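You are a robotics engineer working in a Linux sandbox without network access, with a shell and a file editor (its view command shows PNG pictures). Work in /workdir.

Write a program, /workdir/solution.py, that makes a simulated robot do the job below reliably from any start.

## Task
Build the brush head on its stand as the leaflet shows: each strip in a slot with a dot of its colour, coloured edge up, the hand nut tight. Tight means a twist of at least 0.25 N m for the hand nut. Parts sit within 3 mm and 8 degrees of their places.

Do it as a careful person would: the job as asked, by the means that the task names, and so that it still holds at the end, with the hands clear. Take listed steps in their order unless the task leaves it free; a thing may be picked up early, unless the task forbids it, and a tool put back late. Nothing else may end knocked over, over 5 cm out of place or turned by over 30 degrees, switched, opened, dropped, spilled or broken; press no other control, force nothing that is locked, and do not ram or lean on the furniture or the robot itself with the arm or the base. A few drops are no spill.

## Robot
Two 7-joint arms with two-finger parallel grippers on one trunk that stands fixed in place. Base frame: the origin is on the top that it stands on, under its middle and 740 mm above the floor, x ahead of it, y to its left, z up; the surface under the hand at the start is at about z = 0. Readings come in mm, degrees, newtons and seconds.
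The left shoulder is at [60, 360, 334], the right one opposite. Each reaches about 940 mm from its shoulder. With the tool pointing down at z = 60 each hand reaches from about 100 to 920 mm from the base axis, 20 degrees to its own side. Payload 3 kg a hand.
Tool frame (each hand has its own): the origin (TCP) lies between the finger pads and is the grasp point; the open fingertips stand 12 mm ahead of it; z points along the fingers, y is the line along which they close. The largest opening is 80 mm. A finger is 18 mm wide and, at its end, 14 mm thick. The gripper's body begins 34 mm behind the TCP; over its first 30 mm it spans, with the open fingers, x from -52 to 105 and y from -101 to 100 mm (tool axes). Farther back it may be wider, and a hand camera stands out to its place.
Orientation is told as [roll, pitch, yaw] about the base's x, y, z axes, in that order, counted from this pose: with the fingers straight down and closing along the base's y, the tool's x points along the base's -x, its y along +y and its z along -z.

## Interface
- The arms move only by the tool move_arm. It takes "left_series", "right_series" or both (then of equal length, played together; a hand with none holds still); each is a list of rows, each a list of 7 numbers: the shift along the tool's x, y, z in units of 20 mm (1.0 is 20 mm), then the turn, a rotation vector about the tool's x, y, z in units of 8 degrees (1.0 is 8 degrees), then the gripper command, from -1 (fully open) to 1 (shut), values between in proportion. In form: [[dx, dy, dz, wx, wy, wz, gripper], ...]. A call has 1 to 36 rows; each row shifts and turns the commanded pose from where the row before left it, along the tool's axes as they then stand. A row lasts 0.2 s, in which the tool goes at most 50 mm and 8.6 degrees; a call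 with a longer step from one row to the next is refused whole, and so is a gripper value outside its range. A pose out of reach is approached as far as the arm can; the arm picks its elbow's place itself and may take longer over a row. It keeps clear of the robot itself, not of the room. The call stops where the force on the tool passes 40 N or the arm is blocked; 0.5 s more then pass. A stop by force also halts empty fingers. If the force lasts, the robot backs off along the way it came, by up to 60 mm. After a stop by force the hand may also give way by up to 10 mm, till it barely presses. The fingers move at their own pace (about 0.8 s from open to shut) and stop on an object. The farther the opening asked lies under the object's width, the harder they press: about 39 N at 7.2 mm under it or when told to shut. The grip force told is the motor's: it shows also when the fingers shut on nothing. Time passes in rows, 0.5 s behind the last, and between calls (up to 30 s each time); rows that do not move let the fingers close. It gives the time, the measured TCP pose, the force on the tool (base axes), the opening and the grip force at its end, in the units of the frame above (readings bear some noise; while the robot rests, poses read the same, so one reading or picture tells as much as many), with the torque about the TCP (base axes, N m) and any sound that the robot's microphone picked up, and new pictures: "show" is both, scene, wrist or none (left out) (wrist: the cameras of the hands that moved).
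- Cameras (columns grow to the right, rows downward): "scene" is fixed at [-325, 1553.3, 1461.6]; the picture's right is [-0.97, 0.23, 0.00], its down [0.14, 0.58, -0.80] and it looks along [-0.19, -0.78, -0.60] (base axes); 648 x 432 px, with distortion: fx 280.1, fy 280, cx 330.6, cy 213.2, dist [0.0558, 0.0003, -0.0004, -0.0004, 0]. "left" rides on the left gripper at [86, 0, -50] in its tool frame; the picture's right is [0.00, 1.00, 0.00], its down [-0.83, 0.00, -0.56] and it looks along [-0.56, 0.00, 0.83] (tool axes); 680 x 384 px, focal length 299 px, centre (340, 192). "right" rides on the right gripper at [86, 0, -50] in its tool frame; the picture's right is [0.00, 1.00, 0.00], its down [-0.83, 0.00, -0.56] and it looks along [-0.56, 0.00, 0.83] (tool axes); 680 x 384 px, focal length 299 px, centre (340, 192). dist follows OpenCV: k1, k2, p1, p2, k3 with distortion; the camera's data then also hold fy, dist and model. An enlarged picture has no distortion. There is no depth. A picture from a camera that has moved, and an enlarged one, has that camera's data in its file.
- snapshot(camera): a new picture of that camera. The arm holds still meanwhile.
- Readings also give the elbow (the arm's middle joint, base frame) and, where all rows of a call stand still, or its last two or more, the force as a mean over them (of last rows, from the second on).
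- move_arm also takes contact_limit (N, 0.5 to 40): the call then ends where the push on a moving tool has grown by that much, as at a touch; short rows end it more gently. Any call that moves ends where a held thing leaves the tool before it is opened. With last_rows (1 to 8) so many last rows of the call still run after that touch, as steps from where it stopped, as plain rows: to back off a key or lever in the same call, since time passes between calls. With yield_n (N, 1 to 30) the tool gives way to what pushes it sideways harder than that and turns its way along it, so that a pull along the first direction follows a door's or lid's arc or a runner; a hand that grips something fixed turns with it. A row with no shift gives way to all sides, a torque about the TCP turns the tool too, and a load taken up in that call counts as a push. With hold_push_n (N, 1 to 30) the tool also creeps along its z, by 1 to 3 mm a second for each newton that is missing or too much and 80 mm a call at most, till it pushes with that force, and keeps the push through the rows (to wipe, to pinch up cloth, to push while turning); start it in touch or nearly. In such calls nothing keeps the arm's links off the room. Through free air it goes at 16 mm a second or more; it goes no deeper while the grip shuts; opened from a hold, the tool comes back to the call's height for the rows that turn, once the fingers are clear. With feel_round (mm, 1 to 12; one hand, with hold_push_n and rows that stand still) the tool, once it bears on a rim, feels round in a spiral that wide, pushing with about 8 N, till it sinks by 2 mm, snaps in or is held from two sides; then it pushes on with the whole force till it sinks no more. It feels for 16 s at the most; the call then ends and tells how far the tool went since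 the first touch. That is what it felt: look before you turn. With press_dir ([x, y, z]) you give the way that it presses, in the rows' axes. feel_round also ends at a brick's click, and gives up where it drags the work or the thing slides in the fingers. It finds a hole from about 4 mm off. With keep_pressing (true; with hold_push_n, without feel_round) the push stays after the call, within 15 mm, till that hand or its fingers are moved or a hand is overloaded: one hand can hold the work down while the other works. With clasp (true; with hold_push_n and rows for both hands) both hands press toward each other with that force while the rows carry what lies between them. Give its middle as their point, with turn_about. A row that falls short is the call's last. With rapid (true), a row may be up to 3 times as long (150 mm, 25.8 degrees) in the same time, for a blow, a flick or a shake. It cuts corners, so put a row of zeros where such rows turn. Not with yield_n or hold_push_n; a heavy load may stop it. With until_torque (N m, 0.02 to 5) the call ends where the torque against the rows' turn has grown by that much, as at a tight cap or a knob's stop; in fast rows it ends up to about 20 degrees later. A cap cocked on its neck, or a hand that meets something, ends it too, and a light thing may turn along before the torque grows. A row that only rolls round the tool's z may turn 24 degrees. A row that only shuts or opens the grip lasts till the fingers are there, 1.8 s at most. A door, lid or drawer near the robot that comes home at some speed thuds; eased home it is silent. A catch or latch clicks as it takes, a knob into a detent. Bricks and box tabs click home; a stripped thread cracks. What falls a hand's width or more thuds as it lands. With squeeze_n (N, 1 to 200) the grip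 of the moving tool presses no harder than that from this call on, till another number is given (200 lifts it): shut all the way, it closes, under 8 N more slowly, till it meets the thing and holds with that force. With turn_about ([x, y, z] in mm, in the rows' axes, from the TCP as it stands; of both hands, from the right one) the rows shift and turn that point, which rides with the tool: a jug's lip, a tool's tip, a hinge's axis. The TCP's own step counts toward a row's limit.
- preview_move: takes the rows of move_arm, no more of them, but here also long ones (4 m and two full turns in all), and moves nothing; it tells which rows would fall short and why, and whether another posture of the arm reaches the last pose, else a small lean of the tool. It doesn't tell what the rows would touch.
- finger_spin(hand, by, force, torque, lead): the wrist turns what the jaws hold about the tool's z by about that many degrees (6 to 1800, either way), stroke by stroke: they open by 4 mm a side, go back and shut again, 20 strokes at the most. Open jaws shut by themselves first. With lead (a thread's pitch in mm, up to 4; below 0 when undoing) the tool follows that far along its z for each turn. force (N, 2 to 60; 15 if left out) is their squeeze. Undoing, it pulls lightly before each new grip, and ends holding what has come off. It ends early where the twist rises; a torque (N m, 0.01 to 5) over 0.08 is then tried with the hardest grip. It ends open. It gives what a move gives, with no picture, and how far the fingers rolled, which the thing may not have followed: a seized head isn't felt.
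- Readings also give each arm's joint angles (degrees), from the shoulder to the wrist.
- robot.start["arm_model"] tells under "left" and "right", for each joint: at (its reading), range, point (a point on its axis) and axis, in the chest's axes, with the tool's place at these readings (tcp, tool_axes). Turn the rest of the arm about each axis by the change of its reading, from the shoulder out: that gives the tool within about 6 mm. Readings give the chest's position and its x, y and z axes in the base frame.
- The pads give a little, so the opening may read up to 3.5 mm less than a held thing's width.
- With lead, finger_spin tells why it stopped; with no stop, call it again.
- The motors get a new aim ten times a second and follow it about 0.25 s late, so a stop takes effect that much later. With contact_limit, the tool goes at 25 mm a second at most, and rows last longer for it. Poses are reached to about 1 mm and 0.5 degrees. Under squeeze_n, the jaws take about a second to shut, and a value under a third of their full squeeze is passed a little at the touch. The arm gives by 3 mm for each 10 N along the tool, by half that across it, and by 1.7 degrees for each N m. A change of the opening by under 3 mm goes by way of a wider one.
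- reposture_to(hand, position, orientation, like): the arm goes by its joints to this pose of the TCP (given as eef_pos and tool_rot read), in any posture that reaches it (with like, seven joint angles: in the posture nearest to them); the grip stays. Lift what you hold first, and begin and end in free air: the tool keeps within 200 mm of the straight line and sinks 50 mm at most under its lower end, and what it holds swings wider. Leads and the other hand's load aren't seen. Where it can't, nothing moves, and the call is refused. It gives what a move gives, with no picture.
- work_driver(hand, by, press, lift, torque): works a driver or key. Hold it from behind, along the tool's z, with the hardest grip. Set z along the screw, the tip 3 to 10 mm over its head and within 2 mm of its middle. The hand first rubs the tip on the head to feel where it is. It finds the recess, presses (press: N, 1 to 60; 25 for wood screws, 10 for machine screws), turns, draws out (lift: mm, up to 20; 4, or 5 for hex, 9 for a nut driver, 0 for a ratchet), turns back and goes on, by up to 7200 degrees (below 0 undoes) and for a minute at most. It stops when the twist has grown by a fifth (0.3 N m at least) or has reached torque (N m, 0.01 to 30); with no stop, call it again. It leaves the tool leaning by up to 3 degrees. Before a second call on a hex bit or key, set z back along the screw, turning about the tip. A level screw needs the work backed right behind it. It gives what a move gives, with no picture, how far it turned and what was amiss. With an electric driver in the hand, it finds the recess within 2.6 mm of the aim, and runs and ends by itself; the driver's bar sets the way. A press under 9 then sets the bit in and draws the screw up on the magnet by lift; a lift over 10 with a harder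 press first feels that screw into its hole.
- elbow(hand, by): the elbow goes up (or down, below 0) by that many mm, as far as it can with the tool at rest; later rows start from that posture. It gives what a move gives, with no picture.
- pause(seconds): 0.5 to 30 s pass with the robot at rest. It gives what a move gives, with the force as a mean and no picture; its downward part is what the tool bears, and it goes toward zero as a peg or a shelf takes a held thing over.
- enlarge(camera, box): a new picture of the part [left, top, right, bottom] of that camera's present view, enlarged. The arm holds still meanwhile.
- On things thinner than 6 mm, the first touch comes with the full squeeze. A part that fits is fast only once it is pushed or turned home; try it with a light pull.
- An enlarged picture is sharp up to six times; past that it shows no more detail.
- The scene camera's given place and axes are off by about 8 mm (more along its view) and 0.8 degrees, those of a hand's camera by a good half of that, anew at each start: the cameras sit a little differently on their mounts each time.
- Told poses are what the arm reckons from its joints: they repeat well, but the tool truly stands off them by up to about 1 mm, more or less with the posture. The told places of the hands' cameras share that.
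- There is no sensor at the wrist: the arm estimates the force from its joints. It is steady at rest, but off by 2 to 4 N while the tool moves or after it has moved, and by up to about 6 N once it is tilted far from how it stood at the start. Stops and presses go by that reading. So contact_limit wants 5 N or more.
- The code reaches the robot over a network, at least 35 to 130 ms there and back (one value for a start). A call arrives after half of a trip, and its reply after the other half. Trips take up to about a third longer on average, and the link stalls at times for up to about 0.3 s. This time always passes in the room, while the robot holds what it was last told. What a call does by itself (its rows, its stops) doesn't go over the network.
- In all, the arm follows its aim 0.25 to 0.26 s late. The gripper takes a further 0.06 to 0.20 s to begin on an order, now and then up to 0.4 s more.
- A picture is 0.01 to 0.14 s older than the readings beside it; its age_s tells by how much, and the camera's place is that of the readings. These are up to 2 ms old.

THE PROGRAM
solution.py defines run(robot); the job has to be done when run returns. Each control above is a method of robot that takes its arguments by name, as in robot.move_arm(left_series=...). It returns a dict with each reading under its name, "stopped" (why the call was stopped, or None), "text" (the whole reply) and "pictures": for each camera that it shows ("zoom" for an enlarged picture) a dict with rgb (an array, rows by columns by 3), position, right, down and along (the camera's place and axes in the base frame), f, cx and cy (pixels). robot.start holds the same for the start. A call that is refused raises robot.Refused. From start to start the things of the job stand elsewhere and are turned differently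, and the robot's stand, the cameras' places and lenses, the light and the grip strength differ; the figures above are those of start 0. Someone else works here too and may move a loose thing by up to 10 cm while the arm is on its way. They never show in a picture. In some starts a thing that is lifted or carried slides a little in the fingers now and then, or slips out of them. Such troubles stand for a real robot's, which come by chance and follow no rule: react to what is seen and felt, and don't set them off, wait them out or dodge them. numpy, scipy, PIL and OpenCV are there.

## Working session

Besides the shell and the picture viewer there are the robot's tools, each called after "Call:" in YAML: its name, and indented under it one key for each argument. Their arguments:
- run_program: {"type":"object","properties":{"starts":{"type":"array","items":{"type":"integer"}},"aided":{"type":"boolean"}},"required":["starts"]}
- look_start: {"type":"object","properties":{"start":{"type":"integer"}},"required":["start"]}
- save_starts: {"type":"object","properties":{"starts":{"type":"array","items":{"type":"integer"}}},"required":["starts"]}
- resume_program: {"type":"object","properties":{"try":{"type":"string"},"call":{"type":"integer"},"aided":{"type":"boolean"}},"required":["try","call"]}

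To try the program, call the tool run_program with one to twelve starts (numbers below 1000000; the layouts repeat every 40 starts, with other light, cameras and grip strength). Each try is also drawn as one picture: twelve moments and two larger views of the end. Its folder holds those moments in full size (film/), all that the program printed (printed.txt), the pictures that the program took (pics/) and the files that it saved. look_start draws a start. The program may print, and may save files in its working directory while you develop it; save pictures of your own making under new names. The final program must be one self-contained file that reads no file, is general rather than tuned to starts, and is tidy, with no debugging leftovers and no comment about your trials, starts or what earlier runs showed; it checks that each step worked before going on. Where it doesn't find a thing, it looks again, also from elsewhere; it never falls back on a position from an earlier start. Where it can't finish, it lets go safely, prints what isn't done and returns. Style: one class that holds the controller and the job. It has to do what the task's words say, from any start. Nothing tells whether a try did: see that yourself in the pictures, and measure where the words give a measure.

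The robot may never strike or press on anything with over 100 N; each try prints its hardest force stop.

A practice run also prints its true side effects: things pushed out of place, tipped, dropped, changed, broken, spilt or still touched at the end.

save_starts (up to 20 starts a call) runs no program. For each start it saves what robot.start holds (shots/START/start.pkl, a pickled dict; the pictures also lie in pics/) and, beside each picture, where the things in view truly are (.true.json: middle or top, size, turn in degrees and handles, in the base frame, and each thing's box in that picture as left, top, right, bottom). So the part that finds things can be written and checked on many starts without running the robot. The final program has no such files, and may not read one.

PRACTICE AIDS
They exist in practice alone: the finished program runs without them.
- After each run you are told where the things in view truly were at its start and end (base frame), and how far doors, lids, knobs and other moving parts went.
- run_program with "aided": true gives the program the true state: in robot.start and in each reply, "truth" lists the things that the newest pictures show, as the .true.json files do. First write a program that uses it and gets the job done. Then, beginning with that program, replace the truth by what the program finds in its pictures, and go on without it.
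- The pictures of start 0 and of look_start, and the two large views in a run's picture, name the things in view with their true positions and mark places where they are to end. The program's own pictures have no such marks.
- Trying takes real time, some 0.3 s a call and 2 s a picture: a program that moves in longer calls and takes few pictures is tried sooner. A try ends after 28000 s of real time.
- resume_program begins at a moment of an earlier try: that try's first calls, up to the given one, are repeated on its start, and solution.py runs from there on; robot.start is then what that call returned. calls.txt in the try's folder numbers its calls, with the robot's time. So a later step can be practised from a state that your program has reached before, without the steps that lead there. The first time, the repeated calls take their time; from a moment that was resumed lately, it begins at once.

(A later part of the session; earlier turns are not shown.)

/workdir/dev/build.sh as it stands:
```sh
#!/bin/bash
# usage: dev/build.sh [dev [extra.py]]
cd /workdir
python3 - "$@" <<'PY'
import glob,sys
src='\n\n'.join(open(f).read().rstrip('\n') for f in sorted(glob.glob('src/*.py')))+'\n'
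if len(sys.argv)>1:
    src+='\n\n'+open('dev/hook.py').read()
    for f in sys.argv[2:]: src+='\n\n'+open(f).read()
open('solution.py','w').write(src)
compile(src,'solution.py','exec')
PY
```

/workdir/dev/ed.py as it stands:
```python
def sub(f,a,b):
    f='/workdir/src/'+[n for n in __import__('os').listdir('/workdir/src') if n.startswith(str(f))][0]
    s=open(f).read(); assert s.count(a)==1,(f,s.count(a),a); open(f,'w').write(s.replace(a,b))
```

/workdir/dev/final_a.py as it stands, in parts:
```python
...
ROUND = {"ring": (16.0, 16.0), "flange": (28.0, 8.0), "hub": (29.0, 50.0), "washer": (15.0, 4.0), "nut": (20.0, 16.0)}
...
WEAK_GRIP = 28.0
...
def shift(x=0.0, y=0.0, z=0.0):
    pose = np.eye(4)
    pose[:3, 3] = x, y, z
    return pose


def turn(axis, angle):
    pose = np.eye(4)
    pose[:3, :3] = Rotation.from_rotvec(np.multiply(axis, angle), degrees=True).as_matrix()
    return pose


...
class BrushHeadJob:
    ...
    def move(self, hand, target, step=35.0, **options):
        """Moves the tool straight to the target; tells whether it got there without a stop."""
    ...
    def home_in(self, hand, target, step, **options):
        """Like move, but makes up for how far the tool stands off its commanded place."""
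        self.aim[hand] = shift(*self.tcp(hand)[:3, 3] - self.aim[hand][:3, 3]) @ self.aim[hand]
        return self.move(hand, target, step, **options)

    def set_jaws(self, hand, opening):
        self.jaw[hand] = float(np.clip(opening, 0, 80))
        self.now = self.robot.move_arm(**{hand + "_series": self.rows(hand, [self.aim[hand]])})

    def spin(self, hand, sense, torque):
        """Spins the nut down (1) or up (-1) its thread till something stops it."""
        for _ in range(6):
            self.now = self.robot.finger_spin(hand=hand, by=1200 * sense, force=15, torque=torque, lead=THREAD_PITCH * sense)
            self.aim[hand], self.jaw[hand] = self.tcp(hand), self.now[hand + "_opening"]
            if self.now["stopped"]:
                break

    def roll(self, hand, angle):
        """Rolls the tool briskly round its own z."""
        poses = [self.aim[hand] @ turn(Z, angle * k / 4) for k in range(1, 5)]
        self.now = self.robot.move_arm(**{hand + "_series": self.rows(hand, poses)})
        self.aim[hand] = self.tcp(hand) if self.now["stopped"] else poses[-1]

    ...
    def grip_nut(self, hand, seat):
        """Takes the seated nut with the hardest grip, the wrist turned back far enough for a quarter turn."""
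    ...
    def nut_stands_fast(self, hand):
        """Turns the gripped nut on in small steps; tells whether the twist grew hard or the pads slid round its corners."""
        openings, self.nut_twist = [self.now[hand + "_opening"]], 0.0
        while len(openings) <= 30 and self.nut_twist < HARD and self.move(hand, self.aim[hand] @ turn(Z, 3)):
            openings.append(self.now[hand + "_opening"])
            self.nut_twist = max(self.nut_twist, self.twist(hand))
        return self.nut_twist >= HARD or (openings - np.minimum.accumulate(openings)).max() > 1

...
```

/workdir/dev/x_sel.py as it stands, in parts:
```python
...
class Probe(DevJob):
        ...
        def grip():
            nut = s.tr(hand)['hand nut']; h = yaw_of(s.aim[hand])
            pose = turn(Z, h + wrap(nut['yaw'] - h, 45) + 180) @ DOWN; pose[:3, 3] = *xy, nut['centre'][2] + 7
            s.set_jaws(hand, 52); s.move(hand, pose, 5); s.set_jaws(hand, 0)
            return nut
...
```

```bash
cd /workdir; sed -n 272,400p src/70_job.py; grep -n "def lift" -A45 src/60_grasp.py; grep -n "def let_go" -A25 src/*.py; grep -n "def holds" -A15 src/*.py; cat dev/x_push.py
```

```text
        return self.nut_stands_fast(hand)

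    def leave_on_stand(self, part, way, seat):
        """Lets go of a part that is on its way down, a nut after tightening it, and checks that it is seated."""
        hand = part.hand
        fast = part.kind != "nut" or (self.held is not None and self.tighten(hand, seat))
        if self.held is not None:
            self.let_go()
        self.move(hand, shift(z=way.path[1][2, 3] - self.aim[hand][2, 3]) @ self.aim[hand], 15)
        self.move(hand, way.path[0], 25)
        self.settle(hand)
        return self.check_seat(hand, part.kind, seat, fast)

    def choose(self, kind):
        """The loose part of this kind to use next, with the ways to fetch it."""
        parts = self.loose_parts(kind)
        if kind in COLOURS:
            parts.sort(key=lambda part: (part.pose[2, 2] < 0.9, part.pose[0, 3]))
        elif len(parts) > 1:
            parts.sort(key=self.stays_in_reach)
        return parts[0], self.plan_fetch(parts[0])

    def do_step(self, kind):
        """Mounts one part; finds parts again that have moved or fallen."""
        self.last_seen = None
        for _ in range(36):
            needed = STEPS[len(self.built):].count(kind)
            if len(self.loose_parts(kind)) < needed and self.last_seen is not None:
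                self.search(kind, needed, self.last_seen)
                self.last_seen = None
            if not self.loose_parts(kind) and not self.search(kind, 1, self.stand.pose[:3, 3]):
                raise RuntimeError(f"found no {NAMES[kind]}")
            part, ways = self.choose(kind)
            if not ways:
                self.shift_part(part)
            elif self.pick(part, ways[0]) and self.mount_held(kind):
                return
        raise RuntimeError(f"could not mount the {NAMES[kind]}")

    def withdraw(self):
        """Puts down what is still held and takes both hands out of the way."""
        if self.holds():
            self.set_down()
        for hand in HANDS:
            self.park(hand)

    def run(self):
        try:
            self.survey()
            self.clear_the_way()
            for kind in STEPS:
                self.do_step(kind)
                if kind in ("ring", "flange"):
                    self.push_aside(self.built[-1])
        except (RuntimeError, self.robot.Refused) as trouble:
            print(f"Stopped: {trouble}. Not done:", ", ".join(NAMES[kind] for kind in STEPS[len(self.built):]))
        try:
            self.withdraw()
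        except (RuntimeError, self.robot.Refused) as trouble:
            print(f"The hands are not clear: {trouble}")
        if len(self.built) == len(STEPS):
            print(f"The brush head is built; its nut stands fast at a twist of {self.nut_twist:.2f} N m.")


def run(robot):
    BrushHeadJob(robot).run()
332:    def lift(self, hand, part):
333-        """Shuts the fingers on a part and raises it; tells whether it came free."""
334-        part.hand, part.origin = hand, self.tcp(hand)
335-        part.in_hand = self.settled(part.kind, inv(part.origin) @ part.pose)
336-        if part.kind == "nut" and np.linalg.norm(part.pose[:2, 3] - self.stand.pose[:2, 3]) < 6:
337-            self.spin(hand, -1, 2 * FIRM)
338-        self.set_jaws(hand, 0)
339-        self.held, lifted = part, shift(z=36) @ self.aim[hand]
340-        lifted = lifted if self.in_reach(hand, [lifted]) else self.aim[hand] @ shift(z=-45)
341-        if self.holds() and (self.move(hand, lifted, 5, contact_limit=16) or "left the tool" in (self.now["stopped"] or "")):
342-            self.rise(hand)
343-            return True
344-        if self.holds():
345-            self.let_go()
346-        return False
347-
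348-    def pick(self, part, way):
349-        """Follows a planned way to the part and lifts it; tells whether the part is in the hand."""
350-        hand, planned = way.hand, part.pose
351-        self.set_jaws(hand, way.opening)
352-        if not self.enter(way):
353-            return False
354-        if self.move(hand, way.path[1]) and self.look_again(hand, part):
355-            grip = self.corrected_grip(part, way, planned)
356-            if grip is None:
357-                self.setbacks.append((hand, way.path[-1]))
358-                return False
359-            if self.close_in(hand, part, grip) and self.lift(hand, part):
360-                return self.holds()
361-        self.setbacks.append((hand, way.path[-1]))
362-        self.forget(part)
363-        self.move(hand, self.aim[hand] @ shift(z=-40), 12)
364-        return False
365-
366-    def look_in_hand(self):
367-        """Measures how the part sits between the fingers; tells whether that worked."""
368-        part, hand = self.held, self.held.hand
369-        tool = self.tcp(hand)
370-        shot = self.close_shot(hand, (tool @ part.in_hand)[:3, 3], {"hub": 44, "red": 42, "blue": 42, "flange": 30}.get(part.kind, 26))
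371-        fresh = estimate(tool @ part.in_hand, (2, 2, 2, 4, 4, 4), part.kind)
372-        self.fit([shot], [fresh], (2.5, 1.5, 0.8, 0.5))
373-        if fresh.share < 0.85:
374-            poses = [tool @ shift(z=depth) @ turn(Y, pitch) @ part.in_hand @ turn(Z, spin)
375-                     for depth in (-4, 0, 4, 8) for pitch in range(-40, 41, 8)
376-                     for spin in {"hub": (-9, 0, 9), "nut": (-15, 0, 15)}.get(part.kind, [0])]
377-            other = self.best_fits(shot, part.kind, poses, 8, (3, 3, 3, 6, 6, 6))[0]
src/60_grasp.py:386:    def let_go(self):
src/60_grasp.py-387-        """Opens the fingers and notes where the part was left."""
src/60_grasp.py-388-        part, self.held = self.held, None
src/60_grasp.py-389-        part.pose = self.tcp(part.hand) @ part.in_hand
src/60_grasp.py-390-        self.forget(part)
src/60_grasp.py-391-        self.set_jaws(part.hand, self.width_in(part.kind, part.in_hand) + (7 if part.kind in COLOURS else 11))
src/60_grasp.py-392-
src/60_grasp.py-393-    def set_down(self):
src/60_grasp.py-394-        """Puts the part in the hand on a free spot and looks how it lies there."""
src/60_grasp.py-395-        part, hand = self.held, self.held.hand
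src/60_grasp.py-396-        for attempt in range(8):
src/60_grasp.py-397-            way = self.choose_set_down(part) if self.holds() else None
src/60_grasp.py-398-            if way is None:
src/60_grasp.py-399-                break
src/60_grasp.py-400-            if not (self.enter(way) and self.move(hand, way.path[1], 25) and self.holds()):
src/60_grasp.py-401-                continue
src/60_grasp.py-402-            start, near, last = way.path
src/60_grasp.py-403-            self.settle(hand)
src/60_grasp.py-404-            before = part.in_hand
src/60_grasp.py-405-            if self.holds() and self.look_in_hand() and part.in_hand[:3, 2] @ before[:3, 2] < 0.995 and attempt < 4:
src/60_grasp.py-406-                continue
src/60_grasp.py-407-            if self.move(hand, shift(z=16) @ last, 10, contact_limit=8):
src/60_grasp.py-408-                self.move(hand, last, 2, contact_limit=6)
src/60_grasp.py-409-            if self.holds() and (self.tcp(hand)[2, 3] < last[2, 3] + 9 or attempt == 7):
src/60_grasp.py-410-                self.let_go()
src/60_grasp.py-411-                self.setbacks.append((hand, last))
src/60_grasp.py:294:    def holds(self):
src/60_grasp.py-295-        """Whether a part is still between the fingers; if it has gone, it is taken to be somewhere below."""
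src/60_grasp.py-296-        part = self.held
src/60_grasp.py-297-        if part is None:
src/60_grasp.py-298-            return False
src/60_grasp.py-299-        if "thud" in self.now["text"]:
src/60_grasp.py-300-            self.settle(part.hand)
src/60_grasp.py-301-        if abs(self.now[part.hand + "_opening"] - self.width_in(part.kind, part.in_hand) + 1) < 5.5:
src/60_grasp.py-302-            return True
src/60_grasp.py-303-        part.pose, self.held = self.tcp(part.hand) @ part.in_hand, None
src/60_grasp.py-304-        self.forget(part)
src/60_grasp.py-305-        self.set_jaws(part.hand, min(self.width_in(part.kind, part.in_hand) + 11, 80))
src/60_grasp.py-306-        return False
src/60_grasp.py-307-
src/60_grasp.py-308-    def corrected_grip(self, part, way, planned):
src/60_grasp.py-309-        """The planned grip moved to where the part now shows, or None if the grip needs a new plan."""
for _n in ('push_aside',): _traced(_n)
class Probe(DevJob):
    def tr(s, hand): return {t['name']: t for t in s.robot.snapshot(camera=hand)['truth']}
    def tighten(s, hand, seat):
        y0 = s.tr(hand)['hand nut']['yaw']
        r = super().tighten(hand, seat)
        s.set_jaws(hand, 52)
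        nut = s.tr(hand)['hand nut']; h = yaw_of(s.aim[hand])
        pose = turn(Z, h + wrap(nut['yaw'] - h, 45) + 180) @ DOWN; pose[:3, 3] = s.aim[hand][:3, 3]
        s.move(hand, pose, 5); s.set_jaws(hand, 0)
        print('RESULT nut0', y0, 'z', nut['centre'][2], 'angle', 2160 + wrap(y0 - nut['yaw']), 'twist %.2f' % s.nut_twist, 'grip', s.now[hand + '_gripper_force'], 'push', s.push_yaws, 'back', end=' ')
        for i in range(6):
            s.move(hand, s.aim[hand] @ turn(Z, -1.2)); print('%.2f' % s.twist(hand), end=' ')
        print()
        s.set_jaws(hand, 54)
        raise KeyboardInterrupt
    def run(s):
        s.survey()
        try:
            for kind in ('ring', 'flange', 'hub', 'flange', 'ring', 'washer', 'nut'):
                s.do_step(kind)
                if kind in ('ring', 'flange'): s.push_aside(s.built[-1])
        except KeyboardInterrupt: pass
DevJob = Probe
```

```bash
cd /workdir; for d in runs/046_*; do echo == $d; grep -n "finger_spin" $d/calls.txt | cut -c1-330; done; grep -n -i "spin" runs/046_start13/printed.txt | cut -c1-600 | head -20
```

```text
== runs/046_start1
435:435 651.0 s finger_spin
436:436 717.2 s finger_spin
437:437 744.3 s finger_spin
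== runs/046_start12
366:366 585.2 s finger_spin
367:367 653.3 s finger_spin
368:368 706.5 s finger_spin
== runs/046_start13
425:425 657.0 s finger_spin
426:426 727.2 s finger_spin
427:427 793.2 s finger_spin
428:428 827.0 s finger_spin
== runs/046_start14
461:461 665.0 s finger_spin
462:462 736.5 s finger_spin
463:463 804.3 s finger_spin
== runs/046_start17
388:388 582.2 s finger_spin
389:389 647.2 s finger_spin
390:390 674.5 s finger_spin
== runs/046_start19
389:389 602.5 s finger_spin
390:390 666.9 s finger_spin
391:391 717.7 s finger_spin
== runs/046_start2
419:419 655.5 s finger_spin
420:420 720.3 s finger_spin
421:421 769.4 s finger_spin
== runs/046_start25
391:391 574.9 s finger_spin
392:392 645.5 s finger_spin
393:393 682.6 s finger_spin
== runs/046_start3
371:371 600.7 s finger_spin
372:372 667.6 s finger_spin
373:373 720.9 s finger_spin
== runs/046_start4
370:370 577.5 s finger_spin
371:371 646.5 s finger_spin
372:372 701.1 s finger_spin
```

```bash
cd /workdir; cut -c1-700 runs/046_start13/printed.txt | tail -40; echo; cut -c1-700 runs/046_start12/printed.txt | tail -20; for d in runs/046_*; do grep -h RESULT $d/printed.txt; done
```

```text
RESULT nut0 -157.0 z 152.0 angle 2112.0 twist 0.00 grip 27.5 push (180,) back 0.10 0.02 0.08 0.02 -0.00 -0.02 
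t=864 calls=463 shots=83 cpu=43

RESULT nut0 68.0 z 152.0 angle 2129.0 twist 0.52 grip 28.6 push (0,) back -0.16 -0.24 -0.24 -0.23 -0.30 -0.28 
t=902 calls=557 shots=70 cpu=40
RESULT nut0 -22.0 z 152.0 angle 2127.0 twist 0.59 grip 37.0 push (180,) back -0.18 -0.13 -0.15 -0.19 -0.26 -0.17 
RESULT nut0 68.0 z 152.0 angle 2129.0 twist 0.52 grip 28.6 push (0,) back -0.16 -0.24 -0.24 -0.23 -0.30 -0.28 
RESULT nut0 -157.0 z 152.0 angle 2112.0 twist 0.00 grip 27.5 push (180,) back 0.10 0.02 0.08 0.02 -0.00 -0.02 
RESULT nut0 -173.0 z 152.0 angle 2124.0 twist 0.60 grip 41.1 push (180,) back -0.11 -0.11 -0.07 -0.00 -0.02 0.09 
RESULT nut0 24.0 z 152.0 angle 2143.0 twist 0.59 grip 25.8 push (180,) back -0.04 0.19 0.08 0.33 0.23 0.29 
RESULT nut0 23.0 z 152.0 angle 2136.0 twist 0.45 grip 25.5 push (180,) back -0.07 -0.07 -0.03 -0.01 -0.04 -0.01 
RESULT nut0 -172.0 z 152.0 angle 2147.0 twist 0.52 grip 26.7 push (180,) back -0.15 -0.20 -0.10 -0.12 -0.10 -0.20 
RESULT nut0 8.0 z 152.0 angle 2133.0 twist 0.58 grip 43.8 push (180,) back -0.05 -0.03 -0.07 0.07 0.13 0.04 
RESULT nut0 68.0 z 152.0 angle 2137.0 twist 0.41 grip 38.7 push (180,) back -0.28 -0.34 -0.25 -0.18 -0.23 -0.23 
RESULT nut0 -82.0 z 152.0 angle 2136.0 twist 0.73 grip 43.5 push (180,) back -0.18 -0.00 -0.20 -0.06 0.01 -0.15 
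```

```bash
cd /workdir; for d in runs/045_* runs/032_*; do echo -n "$(grep -c finger_spin $d/calls.txt) "; done; echo
cd dev && PYTHONPATH=.:$PYTHONPATH python3 - <<'EOF'
from ed import sub
sub(20, '''    def spin(self, hand, sense, torque):
        """Spins the nut down (1) or up (-1) its thread till something stops it."""
        for _ in range(6):
''', '''    def spin(self, hand, sense, torque):
        """Spins the nut down (1) or up (-1) its thread till something stops it, downward for the thread's length at most."""
        for _ in range(3 if sense > 0 else 6):
''')
sub(70, '''        """Takes the seated nut with the hardest grip, the wrist turned back far enough for a quarter turn."""
''', '''        """Takes the seated nut with the hardest grip, the wrist turned back for a quarter turn; tells whether it is there."""
''')
sub(70, '''        self.set_jaws(hand, 54)
        if self.move(hand, grip, 4):
            self.home_in(hand, grip, 1)
        self.set_jaws(hand, 0)
''', '''        self.set_jaws(hand, 54)
        if np.linalg.norm(self.aim[hand][:2, 3] - grip[:2, 3]) > 8:
            self.move(hand, shift(z=40) @ self.aim[hand], 10)
            self.move(hand, shift(z=40) @ grip, 10)
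        if self.move(hand, grip, 4):
            self.home_in(hand, grip, 1)
        self.set_jaws(hand, 0)
        return self.now[hand + "_opening"] > 1.5 * ROUND["nut"][0]
''')
sub(70, '''        if self.jaw[hand] < 45:
            return False
        self.grip_nut(hand, seat)
        # A weak grip passes on more twist in brisk turns than in slow ones.
        for _ in range(4 if self.now[hand + "_gripper_force"] < WEAK_GRIP else 0):
            self.roll(hand, 92)
            self.grip_nut(hand, seat)
        return self.nut_stands_fast(hand)
''', '''        for _ in range(5):
            if not self.grip_nut(hand, seat):
                return False
            # A weak grip passes on more twist in brisk turns than in slow ones.
            for _ in range(4 if self.now[hand + "_gripper_force"] < WEAK_GRIP else 0):
                self.roll(hand, 92)
                self.grip_nut(hand, seat)
            if self.nut_stands_fast(hand):
                return True
        return False
''')
EOF
cd /workdir; dev/build.sh; python3 -m py_compile solution.py && echo compiled; grep -n -i "truth\|DevJob\|_traced\|open(\|pickle" solution.py; wc -l solution.py; diff dev/final_a.py solution.py; grep -n "def width_in" -A10 solution.py
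```

```text
3 3 3 3 3 3 3 3 3 3 3 3 3 3 3 3 3 3 3 3 3 3 3 3 
compiled
2117 solution.py
120a121
>         self.push_yaws = (0, 90, 180, 270)
460,461c461,462
<         """Spins the nut down (1) or up (-1) its thread till something stops it."""
<         for _ in range(6):
---
>         """Spins the nut down (1) or up (-1) its thread till something stops it, downward for the thread's length at most."""
>         for _ in range(3 if sense > 0 else 6):
1984a1986,2016
>     def plan_push(self, part):
>         """Ways to touch the rim of a seated part with the shut fingertips, each with the yaw of its push on the stand."""
>         options = list(product(self.push_yaws, (0, 18, 26, 34), range(0, 360, 90)))
>         paths, tips = [], self.box_points((-9, -14, 12), (9, 14, 12), 9)
>         for yaw, lean, roll in options:
>             frame, tool = part.pose @ turn(Z, yaw_of(self.stand.pose) + yaw - yaw_of(part.pose)), turn(Y, -lean) @ turn(Z, roll) @ DOWN
>             ahead, _, height = max(apply(tool, tips), key=lambda point: point[0])
>             touch = shift(-ROUND[part.kind][0] - ahead, 0, -height) @ tool
>             beside = frame @ shift(-8) @ touch
>             paths.append([shift(z=CARRY_HEIGHT - beside[2, 3]) @ beside, beside, frame @ touch])
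>         ways = [way for hand in self.builders
>                 for way in self.plan(hand, paths, [0.1 * lean + 4 * (hand in self.parked) for _, lean, _ in options], 0, part)]
>         return [(way, options[way.index][0]) for way in sorted(ways, key=lambda way: way.cost)]
> 
>     def push_aside(self, part):
>         """Takes up the play of a ring or flange, all to one side, so that their inner rims bear on each other under the nut."""
>         for way, yaw in self.plan_push(part):
>             hand, (start, beside, touch) = way.hand, way.path
>             if not self.enter(way):
>                 continue
>             self.set_jaws(hand, 0)
>             reached = self.move(hand, shift(z=25) @ beside, 20) and self.home_in(hand, beside, 4, contact_limit=10)
>             if reached:
>                 self.home_in(hand, shift(*3 * unit(touch[:3, 3] - beside[:3, 3])) @ touch, 0.7, contact_limit=7)
>                 self.move(hand, beside, 2)
>             self.move(hand, start, 20)
>             self.set_jaws(hand, 80)
>             if reached:
>                 self.push_yaws = (yaw,)
>                 return
> 
1986c2018
<         """Takes the seated nut with the hardest grip, the wrist turned back far enough for a quarter turn."""
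---
>         """Takes the seated nut with the hardest grip, the wrist turned back for a quarter turn; tells whether it is there."""
1991a2024,2026
>         if np.linalg.norm(self.aim[hand][:2, 3] - grip[:2, 3]) > 8:
>             self.move(hand, shift(z=40) @ self.aim[hand], 10)
>             self.move(hand, shift(z=40) @ grip, 10)
1994a2030
>         return self.now[hand + "_opening"] > 1.5 * ROUND["nut"][0]
2007,2014c2043,2052
<         if self.jaw[hand] < 45:
<             return False
<         self.grip_nut(hand, seat)
<         # A weak grip passes on more twist in brisk turns than in slow ones.
<         for _ in range(4 if self.now[hand + "_gripper_force"] < WEAK_GRIP else 0):
<             self.roll(hand, 92)
<             self.grip_nut(hand, seat)
<         return self.nut_stands_fast(hand)
---
>         for _ in range(5):
>             if not self.grip_nut(hand, seat):
>                 return False
>             # A weak grip passes on more twist in brisk turns than in slow ones.
>             for _ in range(4 if self.now[hand + "_gripper_force"] < WEAK_GRIP else 0):
>                 self.roll(hand, 92)
>                 self.grip_nut(hand, seat)
>             if self.nut_stands_fast(hand):
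>                 return True
>         return False
2065a2104,2105
>                 if kind in ("ring", "flange"):
>                     self.push_aside(self.built[-1])
1324:    def width_in(self, kind, in_hand):
1325-        """The width of a part between the fingers."""
1326-        line = self.pinch_line(kind, in_hand)
1327-        if kind in COLOURS:
1328-            return np.abs(line) @ STRIP
1329-        return ROUND[kind][1] if line[2] else 37.0 if kind == "nut" else 2 * ROUND[kind][0]
1330-
1331-    def settled(self, kind, in_hand):
1332-        """The pose that a part takes once the pads have squared and centred it."""
1333-        pose = in_hand @ turn(np.cross(self.pinch_line(kind, in_hand), in_hand[1, :3]), np.degrees(1))
1334-        pose[1, 3] = 0.0
```

```bash
cd /workdir/dev && PYTHONPATH=.:$PYTHONPATH python3 - <<'EOF'
from ed import sub
sub(70, '''        self.set_jaws(hand, 54)
        if np.linalg.norm(self.aim[hand][:2, 3] - grip[:2, 3]) > 8:
            self.move(hand, shift(z=40) @ self.aim[hand], 10)
            self.move(hand, shift(z=40) @ grip, 10)
''', '''        if np.linalg.norm(self.aim[hand][:2, 3] - grip[:2, 3]) > 8:
            self.set_jaws(hand, self.now[hand + "_opening"] + 12)
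            self.move(hand, shift(z=40) @ self.aim[hand], 10)
            self.move(hand, shift(z=40) @ grip, 10)
        self.set_jaws(hand, 54)
''')
EOF
cd /workdir; dev/build.sh; python3 -m py_compile solution.py && echo compiled; grep -n -i "truth\|DevJob\|_traced\|open(\|pickle" solution.py; grep -n "def grip_nut" -A42 solution.py; cp solution.py dev/final_b.py; md5sum solution.py
```

```text
compiled
2017:    def grip_nut(self, hand, seat):
2018-        """Takes the seated nut with the hardest grip, the wrist turned back for a quarter turn; tells whether it is there."""
2019-        arm = self.arm[hand]
2020-        limit = arm.high[6] if arm.axes[6] @ arm.tool[:3, 2] > 0 else arm.low[6]
2021-        back = max(105 - abs(limit - self.joints(hand)[6]), 0)
2022-        grip = shift(*seat[:3, 3] + 5 * Z) @ turn(Z, yaw_of(self.aim[hand] @ DOWN) + back) @ DOWN
2023-        if np.linalg.norm(self.aim[hand][:2, 3] - grip[:2, 3]) > 8:
2024-            self.set_jaws(hand, self.now[hand + "_opening"] + 12)
2025-            self.move(hand, shift(z=40) @ self.aim[hand], 10)
2026-            self.move(hand, shift(z=40) @ grip, 10)
2027-        self.set_jaws(hand, 54)
2028-        if self.move(hand, grip, 4):
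2029-            self.home_in(hand, grip, 1)
2030-        self.set_jaws(hand, 0)
2031-        return self.now[hand + "_opening"] > 1.5 * ROUND["nut"][0]
2032-
2033-    def nut_stands_fast(self, hand):
2034-        """Turns the gripped nut on in small steps; tells whether the twist grew hard or the pads slid round its corners."""
2035-        openings, self.nut_twist = [self.now[hand + "_opening"]], 0.0
2036-        while len(openings) <= 30 and self.nut_twist < HARD and self.move(hand, self.aim[hand] @ turn(Z, 3)):
2037-            openings.append(self.now[hand + "_opening"])
2038-            self.nut_twist = max(self.nut_twist, self.twist(hand))
2039-        return self.nut_twist >= HARD or (openings - np.minimum.accumulate(openings)).max() > 1
2040-
2041-    def tighten(self, hand, seat):
2042-        """Spins the nut down and turns it home; tells whether it is tight."""
2043-        self.spin(hand, 1, FIRM)
2044-        for _ in range(5):
2045-            if not self.grip_nut(hand, seat):
2046-                return False
2047-            # A weak grip passes on more twist in brisk turns than in slow ones.
2048-            for _ in range(4 if self.now[hand + "_gripper_force"] < WEAK_GRIP else 0):
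2049-                self.roll(hand, 92)
2050-                self.grip_nut(hand, seat)
2051-            if self.nut_stands_fast(hand):
2052-                return True
2053-        return False
2054-
2055-    def leave_on_stand(self, part, way, seat):
2056-        """Lets go of a part that is on its way down, a nut after tightening it, and checks that it is seated."""
2057-        hand = part.hand
2058-        fast = part.kind != "nut" or (self.held is not None and self.tighten(hand, seat))
2059-        if self.held is not None:
aa536faf6c35802530eac684862f4ff9  solution.py
```

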